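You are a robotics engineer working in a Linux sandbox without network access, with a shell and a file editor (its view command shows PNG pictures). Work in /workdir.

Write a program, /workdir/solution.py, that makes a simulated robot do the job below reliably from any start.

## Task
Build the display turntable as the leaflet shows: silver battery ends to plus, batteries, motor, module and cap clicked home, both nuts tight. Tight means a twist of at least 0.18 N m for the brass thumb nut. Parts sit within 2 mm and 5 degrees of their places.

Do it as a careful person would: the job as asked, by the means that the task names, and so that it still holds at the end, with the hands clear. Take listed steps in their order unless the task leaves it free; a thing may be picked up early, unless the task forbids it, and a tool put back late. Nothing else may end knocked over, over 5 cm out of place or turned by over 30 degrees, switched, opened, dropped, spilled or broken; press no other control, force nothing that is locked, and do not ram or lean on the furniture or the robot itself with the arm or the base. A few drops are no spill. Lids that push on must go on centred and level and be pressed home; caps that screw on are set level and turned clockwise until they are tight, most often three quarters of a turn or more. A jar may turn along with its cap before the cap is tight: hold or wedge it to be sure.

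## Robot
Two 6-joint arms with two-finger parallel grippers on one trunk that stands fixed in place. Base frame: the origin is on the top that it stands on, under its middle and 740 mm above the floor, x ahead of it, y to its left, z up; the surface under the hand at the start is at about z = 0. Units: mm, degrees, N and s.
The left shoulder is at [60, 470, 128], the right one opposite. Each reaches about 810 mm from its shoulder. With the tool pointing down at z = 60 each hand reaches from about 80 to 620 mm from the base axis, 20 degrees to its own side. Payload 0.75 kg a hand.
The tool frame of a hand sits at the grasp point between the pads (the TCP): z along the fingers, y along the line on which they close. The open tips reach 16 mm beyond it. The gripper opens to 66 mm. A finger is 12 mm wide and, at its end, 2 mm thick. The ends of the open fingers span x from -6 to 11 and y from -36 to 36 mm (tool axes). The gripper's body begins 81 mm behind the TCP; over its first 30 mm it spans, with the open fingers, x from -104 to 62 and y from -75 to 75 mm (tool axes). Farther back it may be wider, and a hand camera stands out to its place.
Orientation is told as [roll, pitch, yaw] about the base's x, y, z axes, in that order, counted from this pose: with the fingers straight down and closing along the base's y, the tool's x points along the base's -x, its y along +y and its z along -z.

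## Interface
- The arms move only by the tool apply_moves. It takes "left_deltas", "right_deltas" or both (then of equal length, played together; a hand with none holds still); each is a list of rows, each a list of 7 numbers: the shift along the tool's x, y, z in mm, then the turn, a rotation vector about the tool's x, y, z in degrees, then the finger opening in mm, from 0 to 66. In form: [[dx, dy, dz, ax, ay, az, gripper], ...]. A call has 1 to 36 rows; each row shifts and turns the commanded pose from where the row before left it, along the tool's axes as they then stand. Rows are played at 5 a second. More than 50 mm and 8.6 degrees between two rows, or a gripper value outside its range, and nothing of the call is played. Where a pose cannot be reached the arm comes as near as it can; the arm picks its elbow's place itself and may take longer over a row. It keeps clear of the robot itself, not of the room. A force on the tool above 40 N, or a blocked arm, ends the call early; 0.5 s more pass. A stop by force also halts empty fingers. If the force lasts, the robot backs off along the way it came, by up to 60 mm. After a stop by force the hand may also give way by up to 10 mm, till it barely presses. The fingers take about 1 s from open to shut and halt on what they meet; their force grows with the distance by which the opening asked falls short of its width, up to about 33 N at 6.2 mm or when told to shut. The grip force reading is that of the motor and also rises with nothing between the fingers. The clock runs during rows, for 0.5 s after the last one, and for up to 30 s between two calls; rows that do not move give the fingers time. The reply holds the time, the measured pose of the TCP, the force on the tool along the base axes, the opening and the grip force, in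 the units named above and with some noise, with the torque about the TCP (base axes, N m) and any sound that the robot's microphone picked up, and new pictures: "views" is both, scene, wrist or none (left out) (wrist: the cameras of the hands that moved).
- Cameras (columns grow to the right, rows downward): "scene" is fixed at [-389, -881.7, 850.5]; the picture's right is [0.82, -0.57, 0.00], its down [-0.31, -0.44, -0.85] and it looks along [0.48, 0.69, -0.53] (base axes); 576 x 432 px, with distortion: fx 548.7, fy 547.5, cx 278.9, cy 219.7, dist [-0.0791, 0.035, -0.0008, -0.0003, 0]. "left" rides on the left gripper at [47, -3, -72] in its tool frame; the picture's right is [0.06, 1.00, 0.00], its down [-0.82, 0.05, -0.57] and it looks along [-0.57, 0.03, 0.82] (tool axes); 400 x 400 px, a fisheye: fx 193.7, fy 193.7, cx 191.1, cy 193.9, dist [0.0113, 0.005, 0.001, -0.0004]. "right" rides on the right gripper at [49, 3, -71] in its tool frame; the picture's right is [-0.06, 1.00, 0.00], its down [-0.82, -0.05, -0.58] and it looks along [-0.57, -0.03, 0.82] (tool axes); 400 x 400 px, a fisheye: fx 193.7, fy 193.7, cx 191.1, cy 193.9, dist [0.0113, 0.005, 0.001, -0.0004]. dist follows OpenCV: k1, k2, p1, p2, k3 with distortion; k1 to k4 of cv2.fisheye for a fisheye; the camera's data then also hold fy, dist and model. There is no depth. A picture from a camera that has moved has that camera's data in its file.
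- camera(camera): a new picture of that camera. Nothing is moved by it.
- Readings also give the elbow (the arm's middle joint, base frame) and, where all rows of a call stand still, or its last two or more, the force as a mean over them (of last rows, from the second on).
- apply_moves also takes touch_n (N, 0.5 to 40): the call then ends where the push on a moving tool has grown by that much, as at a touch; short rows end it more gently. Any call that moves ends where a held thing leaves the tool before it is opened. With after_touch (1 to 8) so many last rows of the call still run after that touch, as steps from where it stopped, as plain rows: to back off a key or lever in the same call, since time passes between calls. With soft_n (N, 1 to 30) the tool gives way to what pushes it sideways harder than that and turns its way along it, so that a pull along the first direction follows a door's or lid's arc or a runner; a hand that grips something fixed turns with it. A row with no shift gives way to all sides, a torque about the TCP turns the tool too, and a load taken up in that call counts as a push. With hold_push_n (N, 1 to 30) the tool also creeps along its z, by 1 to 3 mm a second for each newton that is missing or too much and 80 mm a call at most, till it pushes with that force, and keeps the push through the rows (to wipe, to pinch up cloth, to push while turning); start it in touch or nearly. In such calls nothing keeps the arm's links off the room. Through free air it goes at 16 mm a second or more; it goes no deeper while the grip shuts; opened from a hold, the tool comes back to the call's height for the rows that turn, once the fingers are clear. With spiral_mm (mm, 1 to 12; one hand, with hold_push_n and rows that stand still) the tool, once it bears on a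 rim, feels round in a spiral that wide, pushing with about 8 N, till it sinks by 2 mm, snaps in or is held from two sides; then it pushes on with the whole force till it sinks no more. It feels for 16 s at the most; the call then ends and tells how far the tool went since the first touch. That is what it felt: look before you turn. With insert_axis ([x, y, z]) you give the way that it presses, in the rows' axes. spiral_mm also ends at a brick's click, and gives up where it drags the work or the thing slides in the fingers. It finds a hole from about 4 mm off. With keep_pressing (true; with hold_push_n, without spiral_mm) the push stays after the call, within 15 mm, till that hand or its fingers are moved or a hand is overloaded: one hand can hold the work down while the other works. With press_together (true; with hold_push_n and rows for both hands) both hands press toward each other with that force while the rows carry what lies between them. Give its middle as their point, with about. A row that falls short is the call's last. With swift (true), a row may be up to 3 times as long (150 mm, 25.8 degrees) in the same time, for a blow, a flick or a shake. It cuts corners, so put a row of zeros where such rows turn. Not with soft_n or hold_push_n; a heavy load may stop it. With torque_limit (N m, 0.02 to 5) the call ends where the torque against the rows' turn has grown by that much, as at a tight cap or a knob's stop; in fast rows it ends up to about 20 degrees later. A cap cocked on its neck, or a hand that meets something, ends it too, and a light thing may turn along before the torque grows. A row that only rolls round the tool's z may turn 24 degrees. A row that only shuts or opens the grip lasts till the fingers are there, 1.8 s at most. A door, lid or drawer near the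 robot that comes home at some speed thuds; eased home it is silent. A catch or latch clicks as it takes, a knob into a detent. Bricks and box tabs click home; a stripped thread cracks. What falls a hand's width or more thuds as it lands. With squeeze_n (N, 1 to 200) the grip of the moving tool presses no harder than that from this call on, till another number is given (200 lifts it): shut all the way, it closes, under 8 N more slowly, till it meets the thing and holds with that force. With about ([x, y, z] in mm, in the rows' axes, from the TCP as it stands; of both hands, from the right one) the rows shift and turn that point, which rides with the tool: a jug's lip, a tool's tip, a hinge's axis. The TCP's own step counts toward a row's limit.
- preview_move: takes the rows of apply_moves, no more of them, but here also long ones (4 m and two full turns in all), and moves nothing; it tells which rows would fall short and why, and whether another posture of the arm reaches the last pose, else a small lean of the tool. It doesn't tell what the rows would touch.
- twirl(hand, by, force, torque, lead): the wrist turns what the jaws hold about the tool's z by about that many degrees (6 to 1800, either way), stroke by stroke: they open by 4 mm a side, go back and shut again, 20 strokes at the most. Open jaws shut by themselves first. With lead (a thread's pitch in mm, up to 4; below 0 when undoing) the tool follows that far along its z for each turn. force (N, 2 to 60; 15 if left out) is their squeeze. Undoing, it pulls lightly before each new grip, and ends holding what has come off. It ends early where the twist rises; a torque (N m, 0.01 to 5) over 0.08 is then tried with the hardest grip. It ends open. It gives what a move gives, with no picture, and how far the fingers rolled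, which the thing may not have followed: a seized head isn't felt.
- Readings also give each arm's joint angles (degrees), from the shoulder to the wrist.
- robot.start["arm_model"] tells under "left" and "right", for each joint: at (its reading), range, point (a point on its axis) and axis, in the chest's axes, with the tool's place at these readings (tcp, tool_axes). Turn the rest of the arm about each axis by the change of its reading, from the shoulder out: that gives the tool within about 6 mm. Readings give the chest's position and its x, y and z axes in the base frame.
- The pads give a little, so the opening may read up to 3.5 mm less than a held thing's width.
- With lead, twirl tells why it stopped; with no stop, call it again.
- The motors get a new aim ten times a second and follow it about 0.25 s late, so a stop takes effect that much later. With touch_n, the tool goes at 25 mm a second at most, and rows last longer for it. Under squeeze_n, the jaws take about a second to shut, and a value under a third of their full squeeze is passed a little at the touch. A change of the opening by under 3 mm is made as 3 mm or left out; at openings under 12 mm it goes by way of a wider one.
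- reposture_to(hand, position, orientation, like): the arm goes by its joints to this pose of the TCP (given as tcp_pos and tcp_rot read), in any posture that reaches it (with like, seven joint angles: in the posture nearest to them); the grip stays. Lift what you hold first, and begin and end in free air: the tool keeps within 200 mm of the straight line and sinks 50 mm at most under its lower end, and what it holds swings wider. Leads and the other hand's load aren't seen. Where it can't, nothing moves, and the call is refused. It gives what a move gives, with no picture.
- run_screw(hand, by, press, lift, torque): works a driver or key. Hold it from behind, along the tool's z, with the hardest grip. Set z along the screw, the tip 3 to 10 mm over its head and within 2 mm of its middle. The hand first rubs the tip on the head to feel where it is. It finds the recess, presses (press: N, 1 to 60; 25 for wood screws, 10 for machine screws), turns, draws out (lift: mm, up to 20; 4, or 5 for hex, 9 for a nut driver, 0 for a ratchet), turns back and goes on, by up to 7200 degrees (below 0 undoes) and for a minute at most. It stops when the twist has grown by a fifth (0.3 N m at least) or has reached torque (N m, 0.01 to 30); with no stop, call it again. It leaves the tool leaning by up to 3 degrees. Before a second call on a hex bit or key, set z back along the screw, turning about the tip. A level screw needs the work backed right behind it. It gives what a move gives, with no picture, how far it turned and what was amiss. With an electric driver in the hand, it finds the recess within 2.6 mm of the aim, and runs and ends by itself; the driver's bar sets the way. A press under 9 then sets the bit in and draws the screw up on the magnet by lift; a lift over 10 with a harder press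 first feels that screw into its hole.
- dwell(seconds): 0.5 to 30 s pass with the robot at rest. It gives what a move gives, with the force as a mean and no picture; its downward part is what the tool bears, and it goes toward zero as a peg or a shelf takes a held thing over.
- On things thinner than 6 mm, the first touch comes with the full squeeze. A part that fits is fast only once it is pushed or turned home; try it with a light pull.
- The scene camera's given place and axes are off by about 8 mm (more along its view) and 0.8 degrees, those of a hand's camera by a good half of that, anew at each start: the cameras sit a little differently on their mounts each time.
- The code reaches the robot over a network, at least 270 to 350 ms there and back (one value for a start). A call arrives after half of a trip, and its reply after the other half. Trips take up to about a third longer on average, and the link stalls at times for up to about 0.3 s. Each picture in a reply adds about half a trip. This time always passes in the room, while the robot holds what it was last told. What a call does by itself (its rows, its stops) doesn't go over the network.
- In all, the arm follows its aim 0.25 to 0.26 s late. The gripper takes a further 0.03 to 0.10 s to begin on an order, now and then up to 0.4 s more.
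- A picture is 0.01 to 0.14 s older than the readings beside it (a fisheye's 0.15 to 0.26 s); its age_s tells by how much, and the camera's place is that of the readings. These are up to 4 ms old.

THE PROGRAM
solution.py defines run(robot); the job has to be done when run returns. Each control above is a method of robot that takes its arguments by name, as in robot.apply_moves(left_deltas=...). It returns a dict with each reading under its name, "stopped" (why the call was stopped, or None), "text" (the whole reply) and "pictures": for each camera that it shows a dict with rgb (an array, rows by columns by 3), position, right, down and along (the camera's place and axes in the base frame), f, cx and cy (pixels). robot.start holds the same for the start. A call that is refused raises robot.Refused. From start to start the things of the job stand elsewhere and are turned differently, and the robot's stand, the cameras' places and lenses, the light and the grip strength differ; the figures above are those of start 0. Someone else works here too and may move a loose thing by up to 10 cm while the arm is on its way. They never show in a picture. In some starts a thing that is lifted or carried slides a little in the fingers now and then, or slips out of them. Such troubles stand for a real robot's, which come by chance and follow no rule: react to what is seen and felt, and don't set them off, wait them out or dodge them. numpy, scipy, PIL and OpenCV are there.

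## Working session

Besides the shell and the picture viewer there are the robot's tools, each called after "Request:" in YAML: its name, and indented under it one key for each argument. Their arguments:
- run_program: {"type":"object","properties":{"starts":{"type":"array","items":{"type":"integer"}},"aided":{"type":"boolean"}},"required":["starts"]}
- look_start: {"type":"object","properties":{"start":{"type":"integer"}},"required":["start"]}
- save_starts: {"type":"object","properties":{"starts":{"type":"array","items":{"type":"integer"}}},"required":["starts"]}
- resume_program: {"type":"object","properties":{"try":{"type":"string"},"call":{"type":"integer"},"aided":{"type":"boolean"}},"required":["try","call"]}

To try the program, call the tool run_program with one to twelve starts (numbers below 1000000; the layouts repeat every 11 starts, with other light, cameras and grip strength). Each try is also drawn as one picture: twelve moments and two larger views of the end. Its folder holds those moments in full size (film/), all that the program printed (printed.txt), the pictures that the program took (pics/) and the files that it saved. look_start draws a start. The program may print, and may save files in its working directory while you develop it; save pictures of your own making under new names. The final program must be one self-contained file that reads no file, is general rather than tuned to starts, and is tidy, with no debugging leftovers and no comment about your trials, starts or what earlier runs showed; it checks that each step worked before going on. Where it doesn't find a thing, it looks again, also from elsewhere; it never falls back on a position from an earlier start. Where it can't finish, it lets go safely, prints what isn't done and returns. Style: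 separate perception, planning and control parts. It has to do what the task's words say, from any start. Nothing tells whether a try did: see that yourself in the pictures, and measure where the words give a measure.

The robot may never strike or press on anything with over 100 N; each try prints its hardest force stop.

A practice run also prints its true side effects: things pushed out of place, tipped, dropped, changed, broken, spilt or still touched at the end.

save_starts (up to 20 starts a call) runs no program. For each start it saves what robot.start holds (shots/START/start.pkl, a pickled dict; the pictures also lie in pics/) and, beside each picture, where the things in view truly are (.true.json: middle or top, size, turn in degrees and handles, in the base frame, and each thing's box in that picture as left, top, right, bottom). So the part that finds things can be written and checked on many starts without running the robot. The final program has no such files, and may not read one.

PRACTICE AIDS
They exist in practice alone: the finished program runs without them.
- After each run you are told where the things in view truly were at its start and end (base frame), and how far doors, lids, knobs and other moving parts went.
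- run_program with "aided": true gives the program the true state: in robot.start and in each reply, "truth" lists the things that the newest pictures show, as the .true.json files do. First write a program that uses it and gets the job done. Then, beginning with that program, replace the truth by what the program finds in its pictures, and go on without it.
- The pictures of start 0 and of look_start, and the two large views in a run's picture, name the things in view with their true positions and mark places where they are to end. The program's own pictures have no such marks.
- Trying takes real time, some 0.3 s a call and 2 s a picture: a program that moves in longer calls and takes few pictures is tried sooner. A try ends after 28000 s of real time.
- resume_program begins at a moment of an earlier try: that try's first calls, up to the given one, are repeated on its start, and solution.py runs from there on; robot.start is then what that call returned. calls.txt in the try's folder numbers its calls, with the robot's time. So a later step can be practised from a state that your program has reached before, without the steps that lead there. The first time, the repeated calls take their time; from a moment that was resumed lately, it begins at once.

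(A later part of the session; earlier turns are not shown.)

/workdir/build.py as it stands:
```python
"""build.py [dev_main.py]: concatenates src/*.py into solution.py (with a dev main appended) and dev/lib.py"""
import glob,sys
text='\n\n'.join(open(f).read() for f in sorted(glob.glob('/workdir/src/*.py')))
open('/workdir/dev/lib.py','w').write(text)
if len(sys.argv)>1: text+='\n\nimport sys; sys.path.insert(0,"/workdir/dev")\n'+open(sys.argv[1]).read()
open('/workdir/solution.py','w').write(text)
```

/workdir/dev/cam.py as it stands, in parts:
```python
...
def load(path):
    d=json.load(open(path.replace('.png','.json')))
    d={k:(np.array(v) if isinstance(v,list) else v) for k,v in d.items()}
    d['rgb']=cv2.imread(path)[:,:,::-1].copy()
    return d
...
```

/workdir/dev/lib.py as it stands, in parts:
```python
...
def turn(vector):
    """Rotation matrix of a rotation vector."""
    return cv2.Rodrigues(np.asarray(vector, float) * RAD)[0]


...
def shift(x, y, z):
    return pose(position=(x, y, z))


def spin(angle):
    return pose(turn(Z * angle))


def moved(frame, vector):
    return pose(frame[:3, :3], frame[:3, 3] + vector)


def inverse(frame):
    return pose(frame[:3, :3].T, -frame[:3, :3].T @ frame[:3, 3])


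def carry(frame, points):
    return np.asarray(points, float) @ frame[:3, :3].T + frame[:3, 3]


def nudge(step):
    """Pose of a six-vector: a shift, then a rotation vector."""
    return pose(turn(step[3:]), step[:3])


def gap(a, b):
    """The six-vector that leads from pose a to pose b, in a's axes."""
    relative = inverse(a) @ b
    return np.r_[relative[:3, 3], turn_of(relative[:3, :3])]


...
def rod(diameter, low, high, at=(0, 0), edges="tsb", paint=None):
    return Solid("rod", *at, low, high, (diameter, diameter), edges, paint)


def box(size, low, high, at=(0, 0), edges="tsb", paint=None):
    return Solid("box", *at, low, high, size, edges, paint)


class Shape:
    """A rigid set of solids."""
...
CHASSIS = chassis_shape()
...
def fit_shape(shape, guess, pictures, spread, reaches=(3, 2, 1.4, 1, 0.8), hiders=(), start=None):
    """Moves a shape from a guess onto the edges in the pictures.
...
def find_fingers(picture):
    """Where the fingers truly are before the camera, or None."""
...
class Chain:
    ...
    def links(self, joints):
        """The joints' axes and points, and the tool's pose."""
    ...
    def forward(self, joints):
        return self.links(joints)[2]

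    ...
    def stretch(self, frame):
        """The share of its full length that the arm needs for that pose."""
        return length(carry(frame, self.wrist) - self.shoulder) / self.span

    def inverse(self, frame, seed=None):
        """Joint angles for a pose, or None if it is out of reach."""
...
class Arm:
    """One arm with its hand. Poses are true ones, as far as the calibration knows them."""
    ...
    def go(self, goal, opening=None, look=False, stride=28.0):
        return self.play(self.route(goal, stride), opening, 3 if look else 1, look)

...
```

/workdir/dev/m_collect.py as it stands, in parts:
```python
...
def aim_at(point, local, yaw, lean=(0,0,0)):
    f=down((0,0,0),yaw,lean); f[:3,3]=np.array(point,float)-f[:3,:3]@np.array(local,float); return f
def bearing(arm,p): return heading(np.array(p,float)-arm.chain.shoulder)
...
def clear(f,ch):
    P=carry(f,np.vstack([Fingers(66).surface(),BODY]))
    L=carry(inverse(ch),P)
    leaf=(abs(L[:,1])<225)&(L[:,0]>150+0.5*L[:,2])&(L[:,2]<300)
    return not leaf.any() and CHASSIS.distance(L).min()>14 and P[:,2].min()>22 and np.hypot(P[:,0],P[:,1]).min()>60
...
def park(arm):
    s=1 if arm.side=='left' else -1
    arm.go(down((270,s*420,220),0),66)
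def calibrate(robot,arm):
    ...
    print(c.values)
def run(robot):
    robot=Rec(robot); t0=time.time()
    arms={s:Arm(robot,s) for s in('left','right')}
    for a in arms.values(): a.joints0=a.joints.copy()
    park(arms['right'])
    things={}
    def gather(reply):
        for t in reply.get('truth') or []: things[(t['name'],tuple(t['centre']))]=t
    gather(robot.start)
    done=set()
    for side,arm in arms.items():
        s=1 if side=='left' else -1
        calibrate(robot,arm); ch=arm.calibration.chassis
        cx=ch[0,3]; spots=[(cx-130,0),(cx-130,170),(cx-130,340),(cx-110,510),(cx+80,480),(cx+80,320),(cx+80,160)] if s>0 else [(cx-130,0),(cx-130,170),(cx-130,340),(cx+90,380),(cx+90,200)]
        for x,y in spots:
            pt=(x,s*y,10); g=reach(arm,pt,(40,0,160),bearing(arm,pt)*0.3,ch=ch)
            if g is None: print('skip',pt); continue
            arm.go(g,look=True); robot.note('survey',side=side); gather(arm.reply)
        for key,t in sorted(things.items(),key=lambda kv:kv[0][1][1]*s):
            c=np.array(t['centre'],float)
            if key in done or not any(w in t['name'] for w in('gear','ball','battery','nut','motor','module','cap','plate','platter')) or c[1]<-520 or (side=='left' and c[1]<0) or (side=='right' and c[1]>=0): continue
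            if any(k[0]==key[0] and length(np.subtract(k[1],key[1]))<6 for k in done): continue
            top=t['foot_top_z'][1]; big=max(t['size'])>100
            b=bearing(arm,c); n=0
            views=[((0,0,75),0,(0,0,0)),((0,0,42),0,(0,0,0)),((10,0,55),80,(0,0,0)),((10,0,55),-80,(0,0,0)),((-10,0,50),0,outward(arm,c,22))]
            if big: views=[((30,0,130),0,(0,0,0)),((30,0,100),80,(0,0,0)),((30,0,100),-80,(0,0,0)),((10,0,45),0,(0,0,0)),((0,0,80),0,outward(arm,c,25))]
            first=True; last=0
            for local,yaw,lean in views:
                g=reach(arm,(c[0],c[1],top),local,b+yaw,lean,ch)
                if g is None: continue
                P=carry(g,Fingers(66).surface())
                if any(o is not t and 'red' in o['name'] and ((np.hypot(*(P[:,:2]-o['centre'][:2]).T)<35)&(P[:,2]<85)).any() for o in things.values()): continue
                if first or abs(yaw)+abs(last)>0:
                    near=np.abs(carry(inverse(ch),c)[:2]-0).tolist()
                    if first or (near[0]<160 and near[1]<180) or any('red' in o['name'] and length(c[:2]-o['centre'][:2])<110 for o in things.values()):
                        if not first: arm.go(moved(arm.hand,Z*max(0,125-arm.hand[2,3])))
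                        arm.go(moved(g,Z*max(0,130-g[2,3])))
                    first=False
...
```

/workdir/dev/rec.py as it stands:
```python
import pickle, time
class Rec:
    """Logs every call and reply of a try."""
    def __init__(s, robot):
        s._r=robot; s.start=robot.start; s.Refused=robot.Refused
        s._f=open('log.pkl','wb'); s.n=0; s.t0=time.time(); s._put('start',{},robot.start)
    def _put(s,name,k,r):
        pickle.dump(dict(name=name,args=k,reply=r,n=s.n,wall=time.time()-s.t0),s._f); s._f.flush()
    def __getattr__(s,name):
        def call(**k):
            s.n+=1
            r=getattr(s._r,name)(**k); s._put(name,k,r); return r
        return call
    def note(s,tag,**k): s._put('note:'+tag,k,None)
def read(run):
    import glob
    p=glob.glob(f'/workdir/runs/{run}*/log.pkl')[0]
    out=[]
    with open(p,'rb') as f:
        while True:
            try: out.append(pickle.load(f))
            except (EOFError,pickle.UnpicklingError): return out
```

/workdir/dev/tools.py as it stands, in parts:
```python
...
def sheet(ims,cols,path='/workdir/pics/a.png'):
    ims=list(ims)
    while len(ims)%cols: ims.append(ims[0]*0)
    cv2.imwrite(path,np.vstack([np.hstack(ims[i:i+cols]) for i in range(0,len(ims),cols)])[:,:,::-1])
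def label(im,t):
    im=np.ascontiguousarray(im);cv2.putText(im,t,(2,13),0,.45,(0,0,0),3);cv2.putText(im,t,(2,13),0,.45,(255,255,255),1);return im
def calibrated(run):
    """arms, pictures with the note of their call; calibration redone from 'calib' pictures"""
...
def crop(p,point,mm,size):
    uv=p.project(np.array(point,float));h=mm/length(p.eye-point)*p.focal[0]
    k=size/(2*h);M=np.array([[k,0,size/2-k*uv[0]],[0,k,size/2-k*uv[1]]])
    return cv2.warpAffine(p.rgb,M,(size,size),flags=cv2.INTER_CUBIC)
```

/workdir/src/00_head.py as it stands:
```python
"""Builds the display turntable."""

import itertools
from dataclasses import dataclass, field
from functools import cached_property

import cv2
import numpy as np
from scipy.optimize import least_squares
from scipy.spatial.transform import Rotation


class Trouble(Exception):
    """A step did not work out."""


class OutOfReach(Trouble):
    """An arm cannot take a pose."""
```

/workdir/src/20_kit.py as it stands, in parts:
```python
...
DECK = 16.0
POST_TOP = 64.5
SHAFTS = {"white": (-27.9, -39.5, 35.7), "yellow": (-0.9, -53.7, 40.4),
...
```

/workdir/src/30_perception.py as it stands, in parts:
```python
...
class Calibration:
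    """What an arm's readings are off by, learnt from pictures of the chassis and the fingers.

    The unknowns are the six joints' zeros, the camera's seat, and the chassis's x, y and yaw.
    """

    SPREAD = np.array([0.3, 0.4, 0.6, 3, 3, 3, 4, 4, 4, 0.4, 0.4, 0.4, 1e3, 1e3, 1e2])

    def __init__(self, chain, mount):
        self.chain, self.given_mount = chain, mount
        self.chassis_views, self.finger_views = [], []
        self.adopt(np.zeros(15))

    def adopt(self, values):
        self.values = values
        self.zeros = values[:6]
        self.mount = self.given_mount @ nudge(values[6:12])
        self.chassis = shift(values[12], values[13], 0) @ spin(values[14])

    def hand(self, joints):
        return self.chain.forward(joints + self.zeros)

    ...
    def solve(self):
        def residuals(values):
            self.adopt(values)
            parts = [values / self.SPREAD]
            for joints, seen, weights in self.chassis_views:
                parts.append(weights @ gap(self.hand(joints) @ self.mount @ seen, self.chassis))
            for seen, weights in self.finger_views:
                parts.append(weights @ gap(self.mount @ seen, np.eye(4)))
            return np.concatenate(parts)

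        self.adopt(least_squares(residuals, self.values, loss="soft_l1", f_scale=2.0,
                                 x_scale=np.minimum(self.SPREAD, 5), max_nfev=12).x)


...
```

View /workdir/pics/a.png

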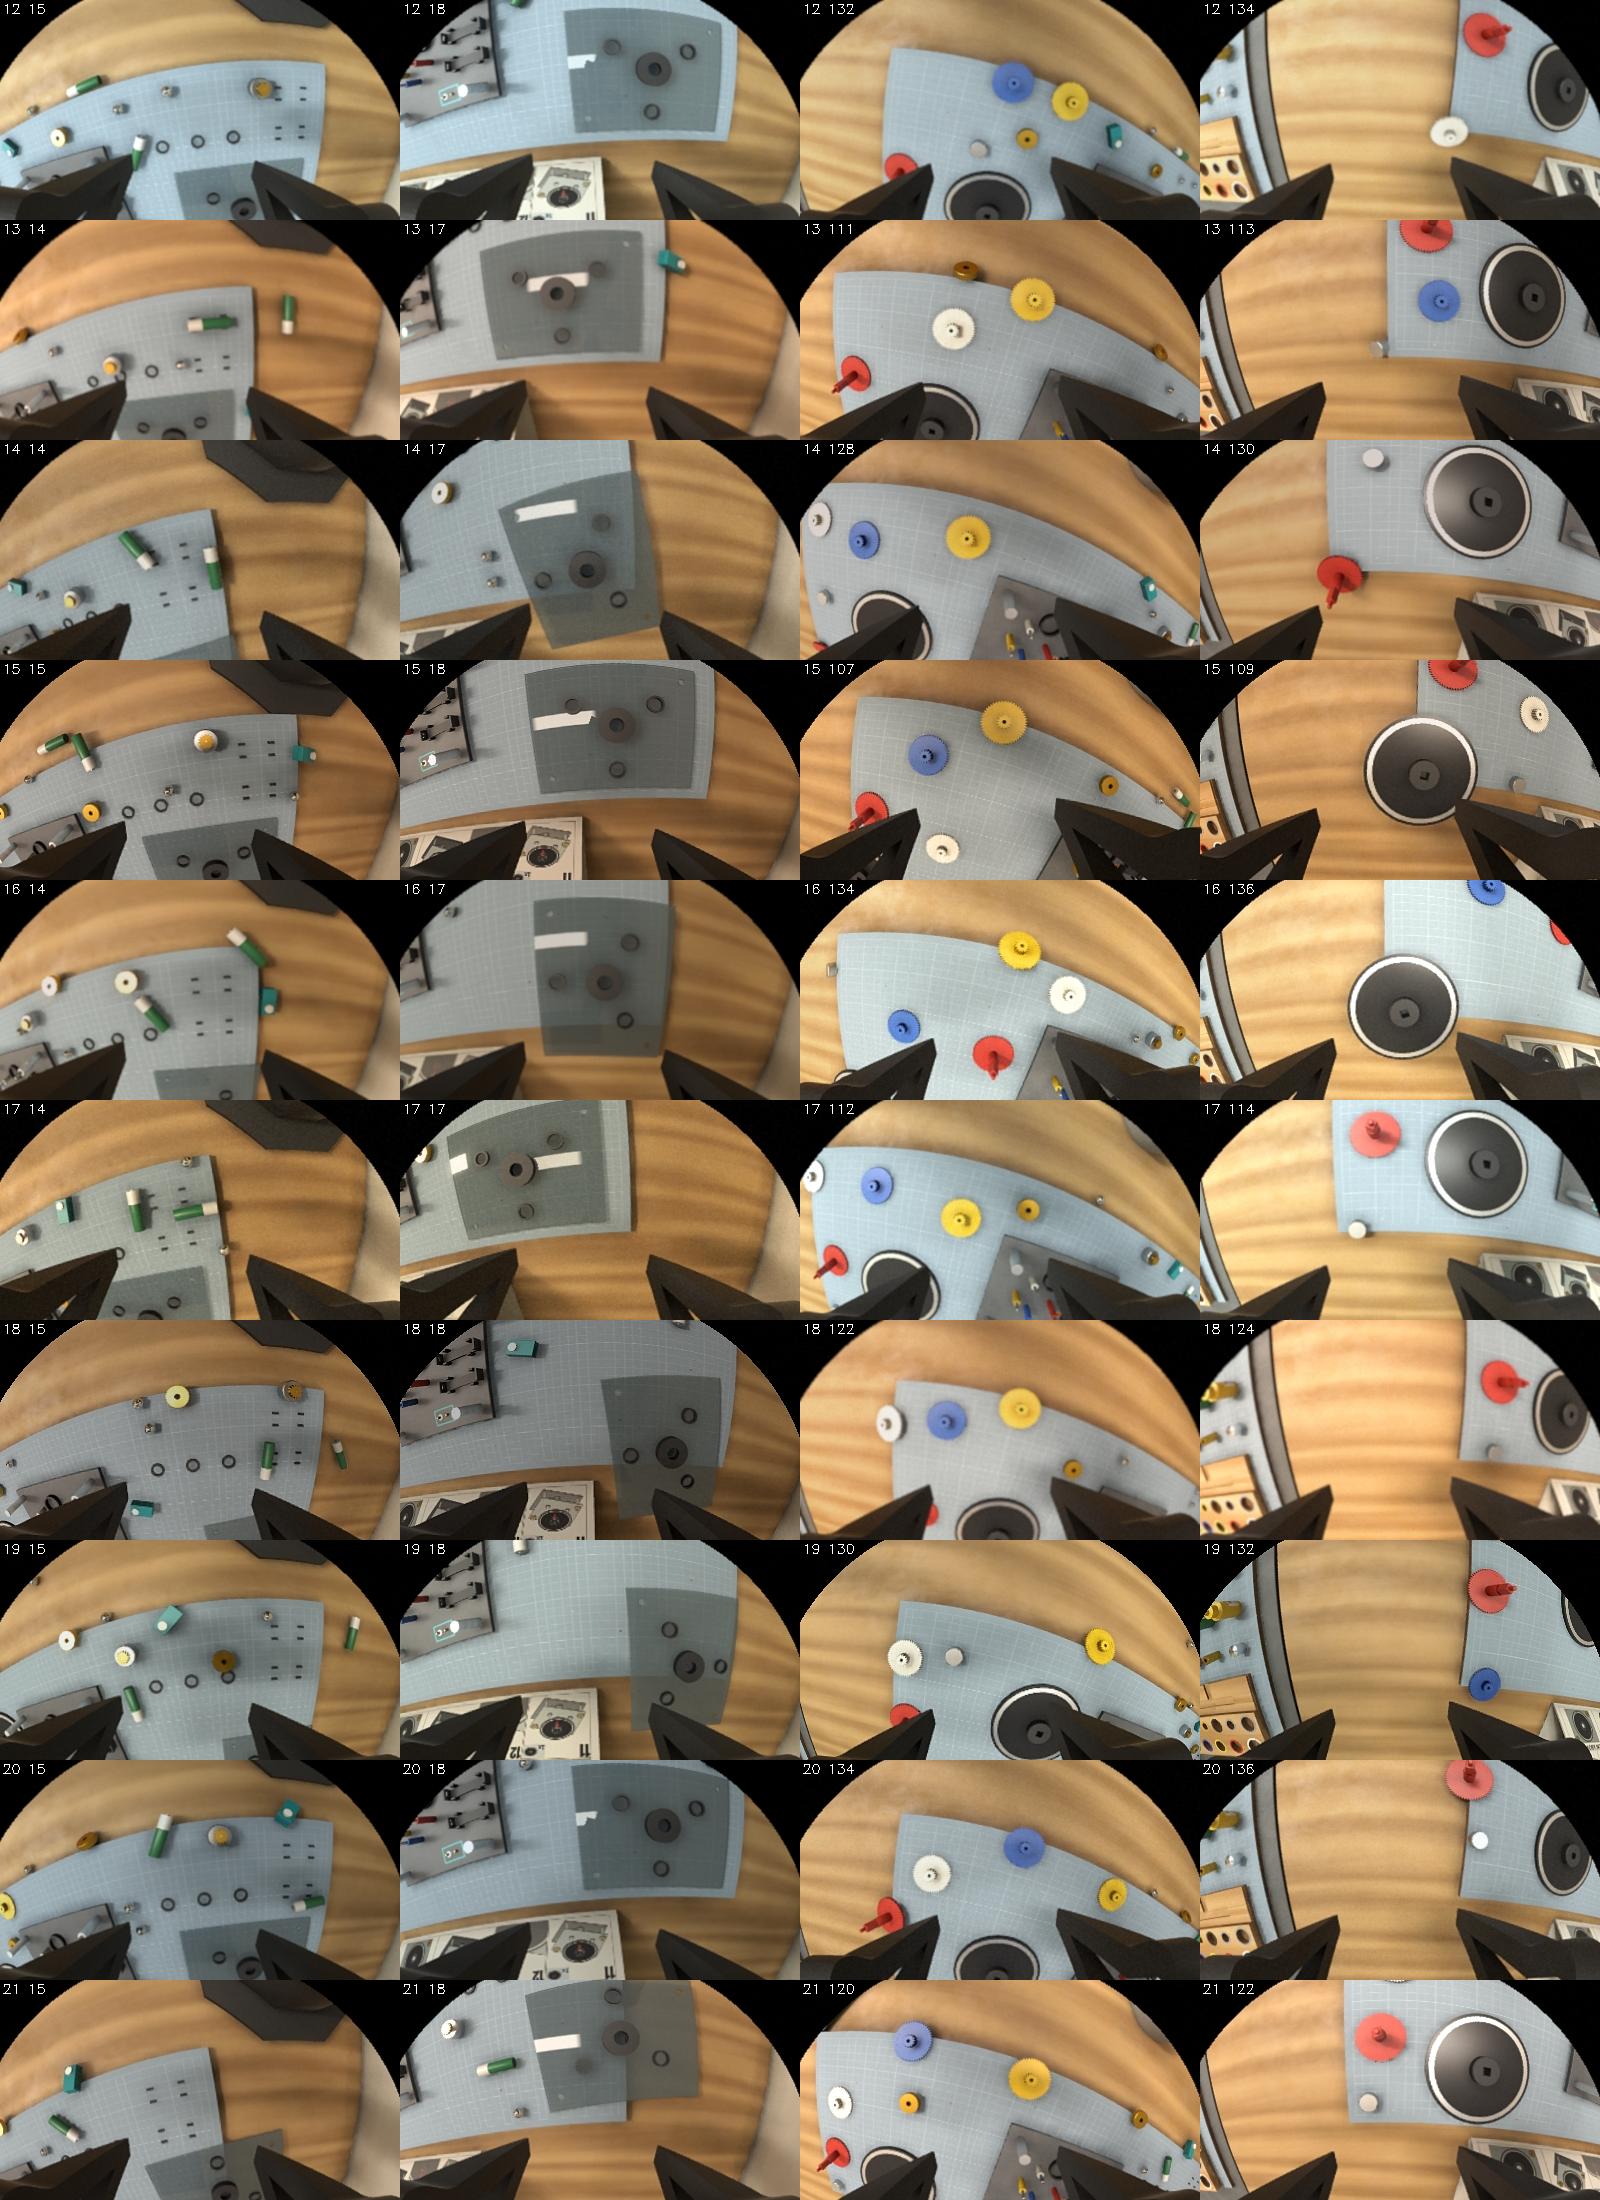

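```bash
cd /workdir/dev && cat > t16.py <<'E'
from tools import *
from multiprocessing import Pool
def job(s):
    arms,P=calibrated(f'010_start{s}');out={}
    for side,a in arms.items():
        rows=[];c=a.calibration
        ps=[p for p in P if p.side==side]
        f=find_fingers(ps[0]);fing=(inverse(ps[0].camera)@f.pose,f.information)
        for p in ps[1:]:
            f=fit_shape(CHASSIS,c.chassis,[p],(30,30,10,4,4,8),(3,2,1.4,1,0.8))
            if f.points>300 and f.score>0.52: rows.append((p.joints,inverse(p.camera)@f.pose,f.information,p.tag))
        out[side]=dict(chain=a.chain,mount=c.given_mount,rows=rows,fing=fing,values=c.values)
    return s,out
with Pool(2) as pool: D=dict(pool.map(job,range(12,22)))
pickle.dump(D,open('chfits.pkl','wb'))
print({s:[len(v['rows']) for v in d.values()] for s,d in D.items()})
E
time OMP_NUM_THREADS=1 python3 t16.py
cat > t17.py <<'E'
from tools import *
D=pickle.load(open('chfits.pkl','rb'))
TRUE={1:(363,110),7:(363,110),8:(363,110),9:(363,110),2:(363,10),5:(363,10),3:(313,-40),6:(313,-40),10:(313,-40),4:(313,60)}
def W(info,noise):
    return np.linalg.cholesky(np.linalg.inv(np.linalg.inv(info+1e-6*np.eye(6))+np.diag(np.square(noise)))).T
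def lever(chain,q):
    ax,pts,tool=chain.links(q)
    cm=[carry(tool,(0,0,-130)),(pts[2]+pts[4])/2,(pts[1]+pts[2])/2];m=[1.0,0.9,0.8]
    t=np.zeros(6)
    for k in range(1,6):
        for j,(c,mm) in enumerate(zip(cm,m)):
            if j==0 or (j==1 and k<=2) or (j==2 and k==1): t[k]+=mm*9.8e-3*np.cross(c-pts[k],-Z)@ax[k]
    return t
def solve(d,free,show=False):
    sides=['left','right']
    names=dict(z=(0,5),scale=(1,0.02),f1=(2,.3),f2=(3,.3),f4=(4,3),dz=(5,5),f3=(6,3))
    pre={s:[(q,seen,W(i,[.15]*3+[.05]*3),lever(d[s]['chain'],q)) for q,seen,i,t in d[s]['rows']] for s in sides}
    sp=np.r_[np.tile([1.5,1,1,3,3,3,4,4,4,.4,.4,.4],2),1e3,1e3,1e2,[names[n][1] for n in free]]
    def res(v,raw=False):
        x=np.zeros(7)
        for n,a in zip(free,v[27:]): x[names[n][0]]=a
        ch=shift(v[24],v[25],x[0])@spin(v[26]);out=[v/sp];R=[]
        for k,s in enumerate(sides):
            u=v[12*k:12*k+12];m=d[s]['mount']@nudge(u[6:])
            for q,seen,w,t in pre[s]:
                sc=seen.copy();sc[:3,3]*=1+x[1]
                g=gap(shift(0,0,x[5]*(k-.5))@d[s]['chain'].forward(q+u[:6]+t*[0,x[2],x[3],x[6],x[4],0])@m@sc,ch);out.append(w@g);R.append(g)
            out.append(W(d[s]['fing'][1],[.3]*6)@gap(m@d[s]['fing'][0],np.eye(4)))
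        return np.array(R) if raw else np.concatenate(out)
    v=np.r_[d['left']['values'][:12],d['right']['values'][:12],d['left']['values'][12:],np.zeros(len(free))]
    r=least_squares(res,v,loss='soft_l1',f_scale=2,x_scale=np.minimum(sp,5),max_nfev=10)
    return r.x,r.cost,res(r.x,True)
from multiprocessing import Pool
def job(s):
    out=''
    for free in([],['z','scale'],['f1','f2','f3','f4'],['z','scale','f1','f2','f3','f4']):
        v,c,R=solve(D[s],free);out+=f"{s} {round(c)} {R.std(0)} {v[24:27]-[*TRUE[s%11],0]} {dict(zip(free,v[27:].round(3).tolist()))}\n"
    return out
with Pool(2) as pool: print(''.join(pool.map(job,(12,13,14,15,17,20))))
E
time OMP_NUM_THREADS=1 python3 t17.py
```

```text
{12: [33, 16], 13: [20, 23], 14: [29, 19], 15: [35, 22], 16: [31, 24], 17: [26, 26], 18: [29, 16], 19: [34, 20], 20: [38, 23], 21: [27, 24]}
12 1050 [1.21 2.95 1.35 0.32 0.3  0.15] [-5.03  2.08  0.14] {}
12 737 [0.8  1.86 1.26 0.31 0.28 0.15] [-4.89  2.14  0.15] {'z': -0.085, 'scale': 0.008}
12 1016 [1.15 2.8  1.41 0.29 0.27 0.13] [-5.12  2.08  0.24] {'f1': 0.019, 'f2': -0.058, 'f3': -0.168, 'f4': 0.132}
12 738 [0.82 1.81 1.25 0.3  0.28 0.14] [-4.82  2.12  0.15] {'z': 0.056, 'scale': 0.009, 'f1': 0.003, 'f2': -0.044, 'f3': 0.074, 'f4': 0.027}
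13 824 [1.34 2.96 1.04 0.65 0.42 0.18] [-5.35 -1.34 -0.03] {}
13 600 [0.92 1.98 0.91 0.63 0.42 0.17] [-4.95 -0.96  0.04] {'z': -0.591, 'scale': 0.007}
13 668 [1.25 2.95 1.   0.68 0.43 0.19] [-4.45 -0.1   0.06] {'f1': 0.041, 'f2': -0.018, 'f3': 0.255, 'f4': 0.488}
13 651 [1.   2.05 0.89 0.66 0.42 0.18] [-4.98 -0.95  0.17] {'z': -0.828, 'scale': 0.006, 'f1': 0.016, 'f2': -0.001, 'f3': 0.307, 'f4': 0.117}
14 892 [1.53 2.93 1.18 0.61 0.35 0.18] [-2.46 -3.53 -0.63] {}
14 451 [0.96 0.98 0.84 0.57 0.34 0.19] [-3.37 -4.08 -0.71] {'z': 3.027, 'scale': 0.017}
14 840 [1.54 2.63 0.94 0.6  0.36 0.18] [-2.4  -3.37 -0.66] {'f1': -0.046, 'f2': 0.379, 'f3': 0.096, 'f4': 0.341}
14 404 [0.98 0.95 0.75 0.59 0.34 0.17] [-2.16 -4.4  -0.72] {'z': 1.213, 'scale': 0.019, 'f1': -0.041, 'f2': -0.013, 'f3': 0.073, 'f4': 0.053}
15 2075 [2.23 3.97 2.34 0.85 0.45 0.38] [8.23 3.5  0.1 ] {}
15 1808 [1.39 2.13 2.36 0.89 0.44 0.46] [8.24 3.65 0.18] {'z': 0.005, 'scale': 0.011}
15 2022 [2.2  3.91 2.39 0.78 0.46 0.39] [8.29 3.54 0.07] {'f1': 0.015, 'f2': -0.097, 'f3': -0.092, 'f4': 0.301}
15 1224 [1.08 1.31 1.18 0.79 0.4  0.24] [ 6.54  1.67 -0.25] {'z': 0.435, 'scale': 0.017, 'f1': -0.035, 'f2': -0.086, 'f3': 0.038, 'f4': 0.347}
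17 1788 [2.9  5.02 1.62 0.67 0.45 0.37] [ 9.32  1.61 -0.49] {}
17 1790 [1.99 4.17 2.25 0.69 0.53 0.33] [12.02  3.3  -0.13] {'z': 0.024, 'scale': 0.01}
17 1378 [2.34 4.88 1.63 0.7  0.46 0.29] [ 8.82  0.95 -0.29] {'f1': -0.002, 'f2': -0.154, 'f3': -0.203, 'f4': 0.932}
17 1093 [1.69 2.95 0.94 0.72 0.45 0.26] [10.3   0.86 -0.27] {'z': 0.871, 'scale': 0.018, 'f1': -0.06, 'f2': -0.096, 'f3': 0.291, 'f4': 0.856}
20 1987 [2.35 3.51 2.47 0.64 0.72 0.26] [8.91 4.95 0.21] {}
20 2019 [1.84 2.2  2.6  0.66 0.82 0.45] [11.91  8.06  0.6 ] {'z': -0.018, 'scale': 0.014}
20 1450 [2.49 3.33 1.16 0.78 0.48 0.19] [ 2.93 -1.45 -0.55] {'f1': -0.002, 'f2': 0.089, 'f3': 0.421, 'f4': 0.503}
20 824 [1.39 1.31 1.24 0.62 0.55 0.24] [ 7.9   2.01 -0.11] {'z': 0.006, 'scale': 0.02, 'f1': -0.05, 'f2': -0.084, 'f3': 0.648, 'f4': 0.544}

real	0m26.386s
user	0m40.403s
sys	0m3.208s

real	0m19.617s
user	0m36.423s
sys	0m0.074s
```

```bash
cd /workdir/dev && python3 - <<'E'
s=open('t17.py').read()
s=s.replace("""    r=least_squares(res,v,loss='soft_l1',f_scale=2,x_scale=np.minimum(sp,5),max_nfev=10)
    return r.x,r.cost,res(r.x,True)""","""    for it in range(5):
        r=res(v);h=np.minimum(sp,5)*1e-3
        J=np.stack([(res(v+h[k]*np.eye(len(v))[k])-r)/h[k] for k in range(len(v))],1)
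        w=np.ones(len(r))
        for _ in range(4):
            dv=-np.linalg.solve(J.T*w@J,J.T*w@r);w=1/(1+((r+J@dv)/3)**2) if it else w;w[:len(v)]=1
        v=v+dv
    r=res(v);print('  ',v[:6],v[12:18])
    return v,np.log1p((r/3)**2).sum()*9,res(v,True)""")
s=s.replace("[],['z','scale'],['f1','f2','f3','f4'],['z','scale','f1','f2','f3','f4']","['scale'],['z','scale'],['scale','f1','f2','f3','f4'],['z','scale','f1','f2','f3','f4']").replace("print('  ',v[:6],v[12:18])","").replace("{R.std(0)}","{np.median(abs(R),0)*1.48}")
s=s.replace("    return out\nwith","    return out+f'   {v[:6]} {v[12:18]}\\n'\nwith")
open('t17.py','w').write(s)
E
time OMP_NUM_THREADS=1 python3 t17.py
```

```text
12 670 [0.43 0.49 0.52 0.27 0.35 0.08] [-6.74  1.23  0.01] {'scale': 0.017}
12 647 [0.42 0.38 0.41 0.28 0.44 0.07] [-7.05  1.06 -0.01] {'z': 2.526, 'scale': 0.017}
12 560 [0.5  0.43 0.4  0.23 0.36 0.11] [-5.71  0.54 -0.01] {'scale': 0.019, 'f1': -0.058, 'f2': 0.031, 'f3': 0.306, 'f4': -0.098}
12 560 [0.5  0.43 0.4  0.23 0.36 0.11] [-5.72  0.54 -0.01] {'z': 0.065, 'scale': 0.019, 'f1': -0.058, 'f2': 0.03, 'f3': 0.3, 'f4': -0.103}
   [ 0.37  0.69 -0.32 -1.87  2.31  2.57] [ 0.96  1.34 -0.95 -2.83  2.27 -2.38]
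13 592 [0.4  0.33 0.35 0.3  0.38 0.09] [-3.4   1.31  0.11] {'scale': 0.016}
13 527 [0.28 0.33 0.45 0.26 0.26 0.1 ] [-3.68  1.22  0.12] {'z': 4.081, 'scale': 0.016}
13 564 [0.33 0.32 0.37 0.26 0.35 0.1 ] [-3.59  1.36  0.12] {'scale': 0.016, 'f1': 0.002, 'f2': -0.007, 'f3': 0.62, 'f4': 0.254}
13 506 [0.31 0.37 0.34 0.26 0.28 0.1 ] [-4.2   1.25  0.13] {'z': 4.399, 'scale': 0.016, 'f1': 0.017, 'f2': -0.053, 'f3': 0.367, 'f4': -0.023}
   [-0.41 -0.22  0.32  0.83  1.37 -1.37] [-0.81 -0.12 -0.15  2.62  1.58 -2.74]
14 764 [0.33 0.38 0.34 0.2  0.33 0.11] [-3.09 -4.09 -0.72] {'scale': 0.017}
14 728 [0.34 0.28 0.28 0.22 0.34 0.13] [-3.27 -4.09 -0.72] {'z': 2.631, 'scale': 0.017}
14 632 [0.37 0.23 0.32 0.2  0.35 0.13] [-2.03 -4.54 -0.73] {'scale': 0.019, 'f1': -0.043, 'f2': -0.012, 'f3': 0.237, 'f4': 0.112}
14 628 [0.38 0.27 0.31 0.23 0.34 0.14] [-2.14 -4.53 -0.73] {'z': 0.918, 'scale': 0.019, 'f1': -0.039, 'f2': -0.025, 'f3': 0.184, 'f4': 0.055}
   [ 0.45  0.79 -0.62  0.57 -0.32 -3.  ] [-0.01  0.64  0.26 -2.42  1.93  2.17]
15 921 [0.34 0.35 0.62 0.27 0.34 0.11] [-0.3  -2.18 -0.65] {'scale': 0.018}
15 914 [0.4  0.33 0.61 0.34 0.33 0.12] [-0.37 -2.1  -0.65] {'z': 1.197, 'scale': 0.018}
15 839 [0.31 0.48 0.44 0.27 0.34 0.1 ] [ 0.51 -1.93 -0.62] {'scale': 0.02, 'f1': -0.004, 'f2': -0.189, 'f3': 0.001, 'f4': 0.164}
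15 836 [0.35 0.45 0.44 0.31 0.32 0.09] [ 0.43 -1.87 -0.62] {'z': 1.002, 'scale': 0.019, 'f1': -0.002, 'f2': -0.197, 'f3': -0.062, 'f4': 0.105}
   [ 1.68  0.42  0.95 -3.35 -1.89  1.19] [ 0.13  0.61  1.01 -2.06  0.46 -0.82]
17 1067 [0.35 0.66 0.53 0.27 0.33 0.14] [ 4.82 -2.62 -0.72] {'scale': 0.017}
17 1043 [0.35 0.71 0.59 0.28 0.3  0.14] [ 4.7  -2.61 -0.71] {'z': 2.314, 'scale': 0.017}
17 873 [0.35 0.65 0.42 0.25 0.29 0.13] [ 5.92 -1.9  -0.7 ] {'scale': 0.021, 'f1': -0.043, 'f2': -0.127, 'f3': 0.204, 'f4': 0.058}
17 874 [0.35 0.65 0.44 0.25 0.29 0.13] [ 5.91 -1.9  -0.7 ] {'z': 0.112, 'scale': 0.021, 'f1': -0.043, 'f2': -0.129, 'f3': 0.189, 'f4': 0.05}
   [ 1.52  1.14 -0.3  -3.08 -2.64 -1.85] [-0.4   0.84  0.39 -0.73 -0.33  0.43]
20 1074 [0.4  0.42 0.44 0.34 0.38 0.12] [ 4.92  1.2  -0.16] {'scale': 0.018}
20 1014 [0.42 0.31 0.48 0.28 0.46 0.14] [ 4.8   1.15 -0.16] {'z': 3.158, 'scale': 0.017}
20 951 [0.4  0.27 0.38 0.25 0.35 0.11] [ 6.12  1.08 -0.14] {'scale': 0.019, 'f1': -0.041, 'f2': 0.009, 'f3': 0.234, 'f4': -0.02}
20 943 [0.39 0.27 0.39 0.22 0.42 0.12] [ 5.91  1.06 -0.14] {'z': 1.476, 'scale': 0.019, 'f1': -0.034, 'f2': -0.01, 'f3': 0.138, 'f4': -0.101}
   [ 1.86  0.84 -0.14 -5.09 -2.   -1.1 ] [-0.3   0.66 -0.71  0.51 -0.33 -1.4 ]

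real	0m15.673s
user	0m29.225s
sys	0m0.079s
```

```bash
cd /workdir && python3 - <<'E'
s=open('src/20_kit.py').read()
i=s.index('POST_TOP')
s=s[:i]+'''POST_TOP = 65.5
SHAFTS = {"white": (-28.4, -40.2, 36.0), "yellow": (-0.9, -54.7, 41.0),
          "blue": (18.1, -30.1, 46.0), "red": (0.0, 0.0, 51.0)}


def chassis_shape():
    solids = [box((151.4, 191.7), 10, 14.3, edges="tsbo"),
              box((23.4, 37.0), 16.4, 16.4, (54.0, 19.9), "t"),
              rod(9.0, 16.4, 16.4, (54.0, 11.6), "t")]
    for x in (18, -20):
        solids += [box((8.8, 8.8), 16.8, 16.8, (x, 26.5), "t"),
                   box((22, 60), DECK, 30, (x, 62), "")]
    for x, y, top in SHAFTS.values():
        solids += [rod(8.8, DECK, top, (x, y)), rod(3, top, top + 15, (x, y), "")]
    for x, y in itertools.product((58, -58), (78, -78)):
        solids.append(rod(11.7, DECK, POST_TOP, (x, y), "ts"))
        if x * y < 0:
            solids.append(rod(6, POST_TOP, 83, (x, y), ""))
    return Shape(solids, spacing=2.5)


CHASSIS = chassis_shape()
'''
open('src/20_kit.py','w').write(s)
s=open('src/30_perception.py').read()
s=s.replace('''        self.adopt(least_squares(residuals, self.values, loss="soft_l1", f_scale=2.0,
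                                 x_scale=np.minimum(self.SPREAD, 5), max_nfev=12).x)
''','''        values = self.values
        for round_ in range(4):
            errors = residuals(values)
            slopes = np.stack([residuals(values + 1e-3 * way) - errors
                               for way in np.eye(len(values))], 1) / 1e-3
            weights = np.ones(len(errors))
            for _ in range(4 if round_ else 1):
                step = -np.linalg.solve(slopes.T * weights @ slopes, slopes.T * weights @ errors)
                weights[len(values):] = 1 / (1 + ((errors + slopes @ step)[len(values):] / 3) ** 2)
            values = values + step
        self.adopt(values)
''').replace("SPREAD = np.array([0.3, 0.4, 0.6, 3, 3, 3,","SPREAD = np.array([0.01, 1.0, 1.0, 3, 3, 3,")
open('src/30_perception.py','w').write(s)
s=open('src/00_head.py').read().replace("from scipy.optimize import least_squares\n","")
open('src/00_head.py','w').write(s)
s=open('dev/m_collect.py').read()
open('dev/m_base.py','w').write(s[:s.index('def run(robot)')])
open('dev/m_close.py','w').write(s[:s.index('def run(robot)')]+'''
def run(robot):
    robot=Rec(robot)
    arms={s:Arm(robot,s) for s in('left','right')}
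    for a in arms.values(): a.joints0=a.joints.copy()
    park(arms['right'])
    T={t['name']:t for t in robot.start['truth']}
    def views(arm,name,c,ch,extra=None):
        b=bearing(arm,c)
        for yaw in (0,60,120,170,-60,-120):
            for tilt,local in((0,(10,0,50)),(25,(-10,0,42))):
                lean=turn(Z*(b+yaw))@Y*-tilt
                for up in(0,15,30,45):
                    g=aim_at(c,np.add(local,(0,0,up)),b+yaw,lean); q=arm.solve(g)
                    if q is not None and abs(q[5])<172 and arm.chain.stretch(g)<.97 and clear(g,ch): break
                else: continue
                if tilt==0 or True:
                    arm.go(moved(arm.hand,Z*max(0,135-arm.hand[2,3]))); arm.go(moved(g,Z*max(0,135-g[2,3])))
                arm.go(g,look=True); robot.note('part',side=arm.side,thing=dict(extra or {},name=name,centre=list(c)))
        arm.go(moved(arm.hand,Z*max(0,135-arm.hand[2,3])))
    for side,arm in arms.items():
        calibrate(robot,arm); ch=arm.calibration.chassis
        if side=='left':
            for name,p in(('clips',(0,58,24)),('socket',(54,20,18))): views(arm,name,carry(ch,p),ch)
            for n in('clear top plate','round motor','speed module'): views(arm,n,np.array(T[n]['centre'])+(0,0,8),ch,T[n])
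        else:
            for name,p in(('ring',(-30,-25,35)),('stud',(58,-78,70))): views(arm,name,carry(ch,p),ch)
            for n,up in(('red drive gear',22),('black platter',8),('white gear',5),('silver centre cap',5)): views(arm,n,np.array(T[n]['centre'])+(0,0,up),ch,T[n])
        park(arm)
''')
E
rm dev/cal_*.pkl; python3 build.py dev/m_close.py; python3 -c "
import pickle;print([t['name'] for t in pickle.load(open('shots/15/start.pkl','rb')).get('truth',[])])"; cat shots/15/pics/*.true.json | grep -o '"name": "[a-z ]*"' | sort | uniq -c
```

```text
[]
      3 "name": "black platter"
      3 "name": "blue gear"
      6 "name": "brass thumb nut"
      3 "name": "clear top plate"
      6 "name": "green battery"
      3 "name": "red drive gear"
      3 "name": "round motor"
      3 "name": "silver centre cap"
      3 "name": "speed module"
      9 "name": "steel ball"
      3 "name": "white gear"
      3 "name": "yellow gear"
```

Request:
run_program:
  starts: [15]
  aided: true

```text
start 15: the program crashed; ended at 86 s after 28 calls; force stops 0; side effects: none; picture: runs/011_start15/film.png
truly, at the start (base frame, mm): white gear middle [349.0, -186.0, 17.0], turned -80.0 degrees; yellow gear middle [168.0, -155.0, 17.0], turned -155.0 degrees; blue gear middle [226.0, -228.0, 17.0], turned -72.0 degrees; red drive gear middle [317.0, -301.0, 39.0], turned 100.0 degrees; clear top plate middle [373.0, 335.0, 18.0], turned -90.0 degrees; steel ball middle [267.0, 452.0, 17.0], turned -16.0 degrees; steel ball middle [163.0, 95.0, 17.0], turned 37.0 degrees; steel ball middle [239.0, 294.0, 17.0], turned -116.0 degrees; black platter middle [451.0, -330.0, 19.0], turned 169.0 degrees; green battery middle [164.0, 203.0, 17.0], turned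 8.0 degrees; green battery middle [134.0, 153.0, 7.0], turned -92.0 degrees; brass thumb nut middle [242.0, 185.0, 17.0], turned -114.0 degrees; brass thumb nut middle [187.0, -8.0, 17.0], turned -135.0 degrees; round motor middle [188.0, 346.0, 22.0], turned 131.0 degrees; speed module middle [212.0, 467.0, 16.0], turned 78.0 degrees; silver centre cap middle [450.0, -198.0, 17.0], turned -35.0 degrees
truly, at the end (base frame, mm): white gear middle [349.0, -186.0, 17.0], turned -80.0 degrees; yellow gear middle [168.0, -155.0, 17.0], turned -155.0 degrees; blue gear middle [226.0, -228.0, 17.0], turned -72.0 degrees; red drive gear middle [317.0, -301.0, 39.0], turned 100.0 degrees; clear top plate middle [373.0, 335.0, 18.0], turned -90.0 degrees; steel ball middle [267.0, 452.0, 17.0], turned -16.0 degrees; steel ball middle [163.0, 95.0, 17.0], turned 37.0 degrees; steel ball middle [239.0, 294.0, 17.0], turned -116.0 degrees; black platter middle [451.0, -330.0, 19.0], turned 169.0 degrees; green battery middle [164.0, 203.0, 17.0], turned 8.0 degrees; green battery middle [134.0, 153.0, 7.0], turned -92.0 degrees; brass thumb nut middle [242.0, 185.0, 17.0], turned -114.0 degrees; brass thumb nut middle [187.0, -8.0, 17.0], turned -135.0 degrees; round motor middle [188.0, 346.0, 22.0], turned 131.0 degrees; speed module middle [212.0, 467.0, 16.0], turned 78.0 degrees; silver centre cap middle [450.0, -198.0, 17.0], turned -35.0 degrees
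[  0.     0.46   0.27  -3.4   -1.96   0.96   0.58  -4.23   0.63  -0.36   0.07  -0.18 325.26  66.35   0.87]
Traceback (most recent call last):
  File "solution.py", line 876, in run
    for name,p in(('clips',(0,58,24)),('socket',(54,20,18))): views(arm,name,carry(ch,p),ch)
                                                              ~~~~~^^^^^^^^^^^^^^^^^^^^^^^^^
  File "solution.py", line 870, in views
    arm.go(moved(arm.hand,Z*max(0,135-arm.hand[2,3]))); arm.go(moved(g,Z*max(0,135-g[2,3])))
                                                        ~~~~~~^^^^^^^^^^^^^^^^^^^^^^^^^^^^^^
  File "solution.py", line 777, in go
    return self.play(self.route(goal, stride), opening, 3 if look else 1, look)
                     ~~~~~~~~~~^^^^^^^^^^^^^^
  File "solution.py", line 762, in route
    raise OutOfReach(f"the {self.side} arm cannot reach {goal[:3, 3].round()}")
<run_path>.OutOfReach: the left arm cannot reach [345.  84. 135.]
```

```bash
cd /workdir && python3 - <<'E'
s=open('dev/m_close.py').read()
s=s.replace("if q is not None and abs(q[5])<172 and","if q is not None and arm.solve(moved(g,Z*max(0,150-g[2,3]))) is not None and abs(q[5])<165 and")
open('dev/m_close.py','w').write(s)
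E
python3 build.py dev/m_close.py
```

```text
(no output)
```

Request:
run_program:
  starts: [15]
  aided: true

```text
start 15: the program ran to its end; ended at 866 s after 353 calls; force stops 0; side effects: none; picture: runs/012_start15/film.png
truly, at the start (base frame, mm): white gear middle [349.0, -186.0, 17.0], turned -80.0 degrees; yellow gear middle [168.0, -155.0, 17.0], turned -155.0 degrees; blue gear middle [226.0, -228.0, 17.0], turned -72.0 degrees; red drive gear middle [317.0, -301.0, 39.0], turned 100.0 degrees; clear top plate middle [373.0, 335.0, 18.0], turned -90.0 degrees; steel ball middle [267.0, 452.0, 17.0], turned -16.0 degrees; steel ball middle [163.0, 95.0, 17.0], turned 37.0 degrees; steel ball middle [239.0, 294.0, 17.0], turned -116.0 degrees; black platter middle [451.0, -330.0, 19.0], turned 169.0 degrees; green battery middle [164.0, 203.0, 17.0], turned 8.0 degrees; green battery middle [134.0, 153.0, 7.0], turned -92.0 degrees; brass thumb nut middle [242.0, 185.0, 17.0], turned -114.0 degrees; brass thumb nut middle [187.0, -8.0, 17.0], turned -135.0 degrees; round motor middle [188.0, 346.0, 22.0], turned 131.0 degrees; speed module middle [212.0, 467.0, 16.0], turned 78.0 degrees; silver centre cap middle [450.0, -198.0, 17.0], turned -35.0 degrees
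truly, at the end (base frame, mm): white gear middle [349.0, -186.0, 17.0], turned -80.0 degrees; yellow gear middle [168.0, -155.0, 17.0], turned -155.0 degrees; blue gear middle [226.0, -228.0, 17.0], turned -72.0 degrees; red drive gear middle [317.0, -301.0, 39.0], turned 100.0 degrees; clear top plate middle [373.0, 335.0, 18.0], turned -90.0 degrees; steel ball middle [267.0, 452.0, 17.0], turned -16.0 degrees; steel ball middle [163.0, 95.0, 17.0], turned 37.0 degrees; steel ball middle [239.0, 294.0, 17.0], turned -116.0 degrees; black platter middle [451.0, -330.0, 19.0], turned 169.0 degrees; green battery middle [164.0, 203.0, 17.0], turned 8.0 degrees; green battery middle [134.0, 153.0, 7.0], turned -92.0 degrees; brass thumb nut middle [242.0, 185.0, 17.0], turned -114.0 degrees; brass thumb nut middle [187.0, -8.0, 17.0], turned -135.0 degrees; round motor middle [188.0, 346.0, 22.0], turned 131.0 degrees; speed module middle [212.0, 467.0, 16.0], turned 78.0 degrees; silver centre cap middle [450.0, -198.0, 17.0], turned -35.0 degrees
[  0.     0.49   0.23  -3.38  -1.95   0.92   0.62  -4.12   0.52  -0.37   0.09  -0.16 325.31  66.29   0.83]
no reach
[  0.     0.78   0.08  -2.23   0.53  -1.04   2.07   7.95   8.48  -0.14   0.18   0.43 315.09  56.53  -0.43]
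```

```bash
cd /workdir/dev && cat > t18.py <<'E'
from tools import *
import sys
arms,P=calibrated('012')
ims=[]
for name,mm,pick in(('clips',50,slice(0,12,3)),('clips',50,slice(1,12,3)),('socket',28,slice(1,12,3)),('ring',45,slice(1,12,3)),('stud',24,slice(1,12,3))):
    r=[label(crop(p,p.thing['centre'],mm,380),str(p.n)) for p in P if p.tag=='part' and p.thing['name']==name][pick][:4]
    ims+=r+[r[0]*0]*(4-len(r))
sheet(ims,4)
E
python3 t18.py
```

```text
(no output)
```

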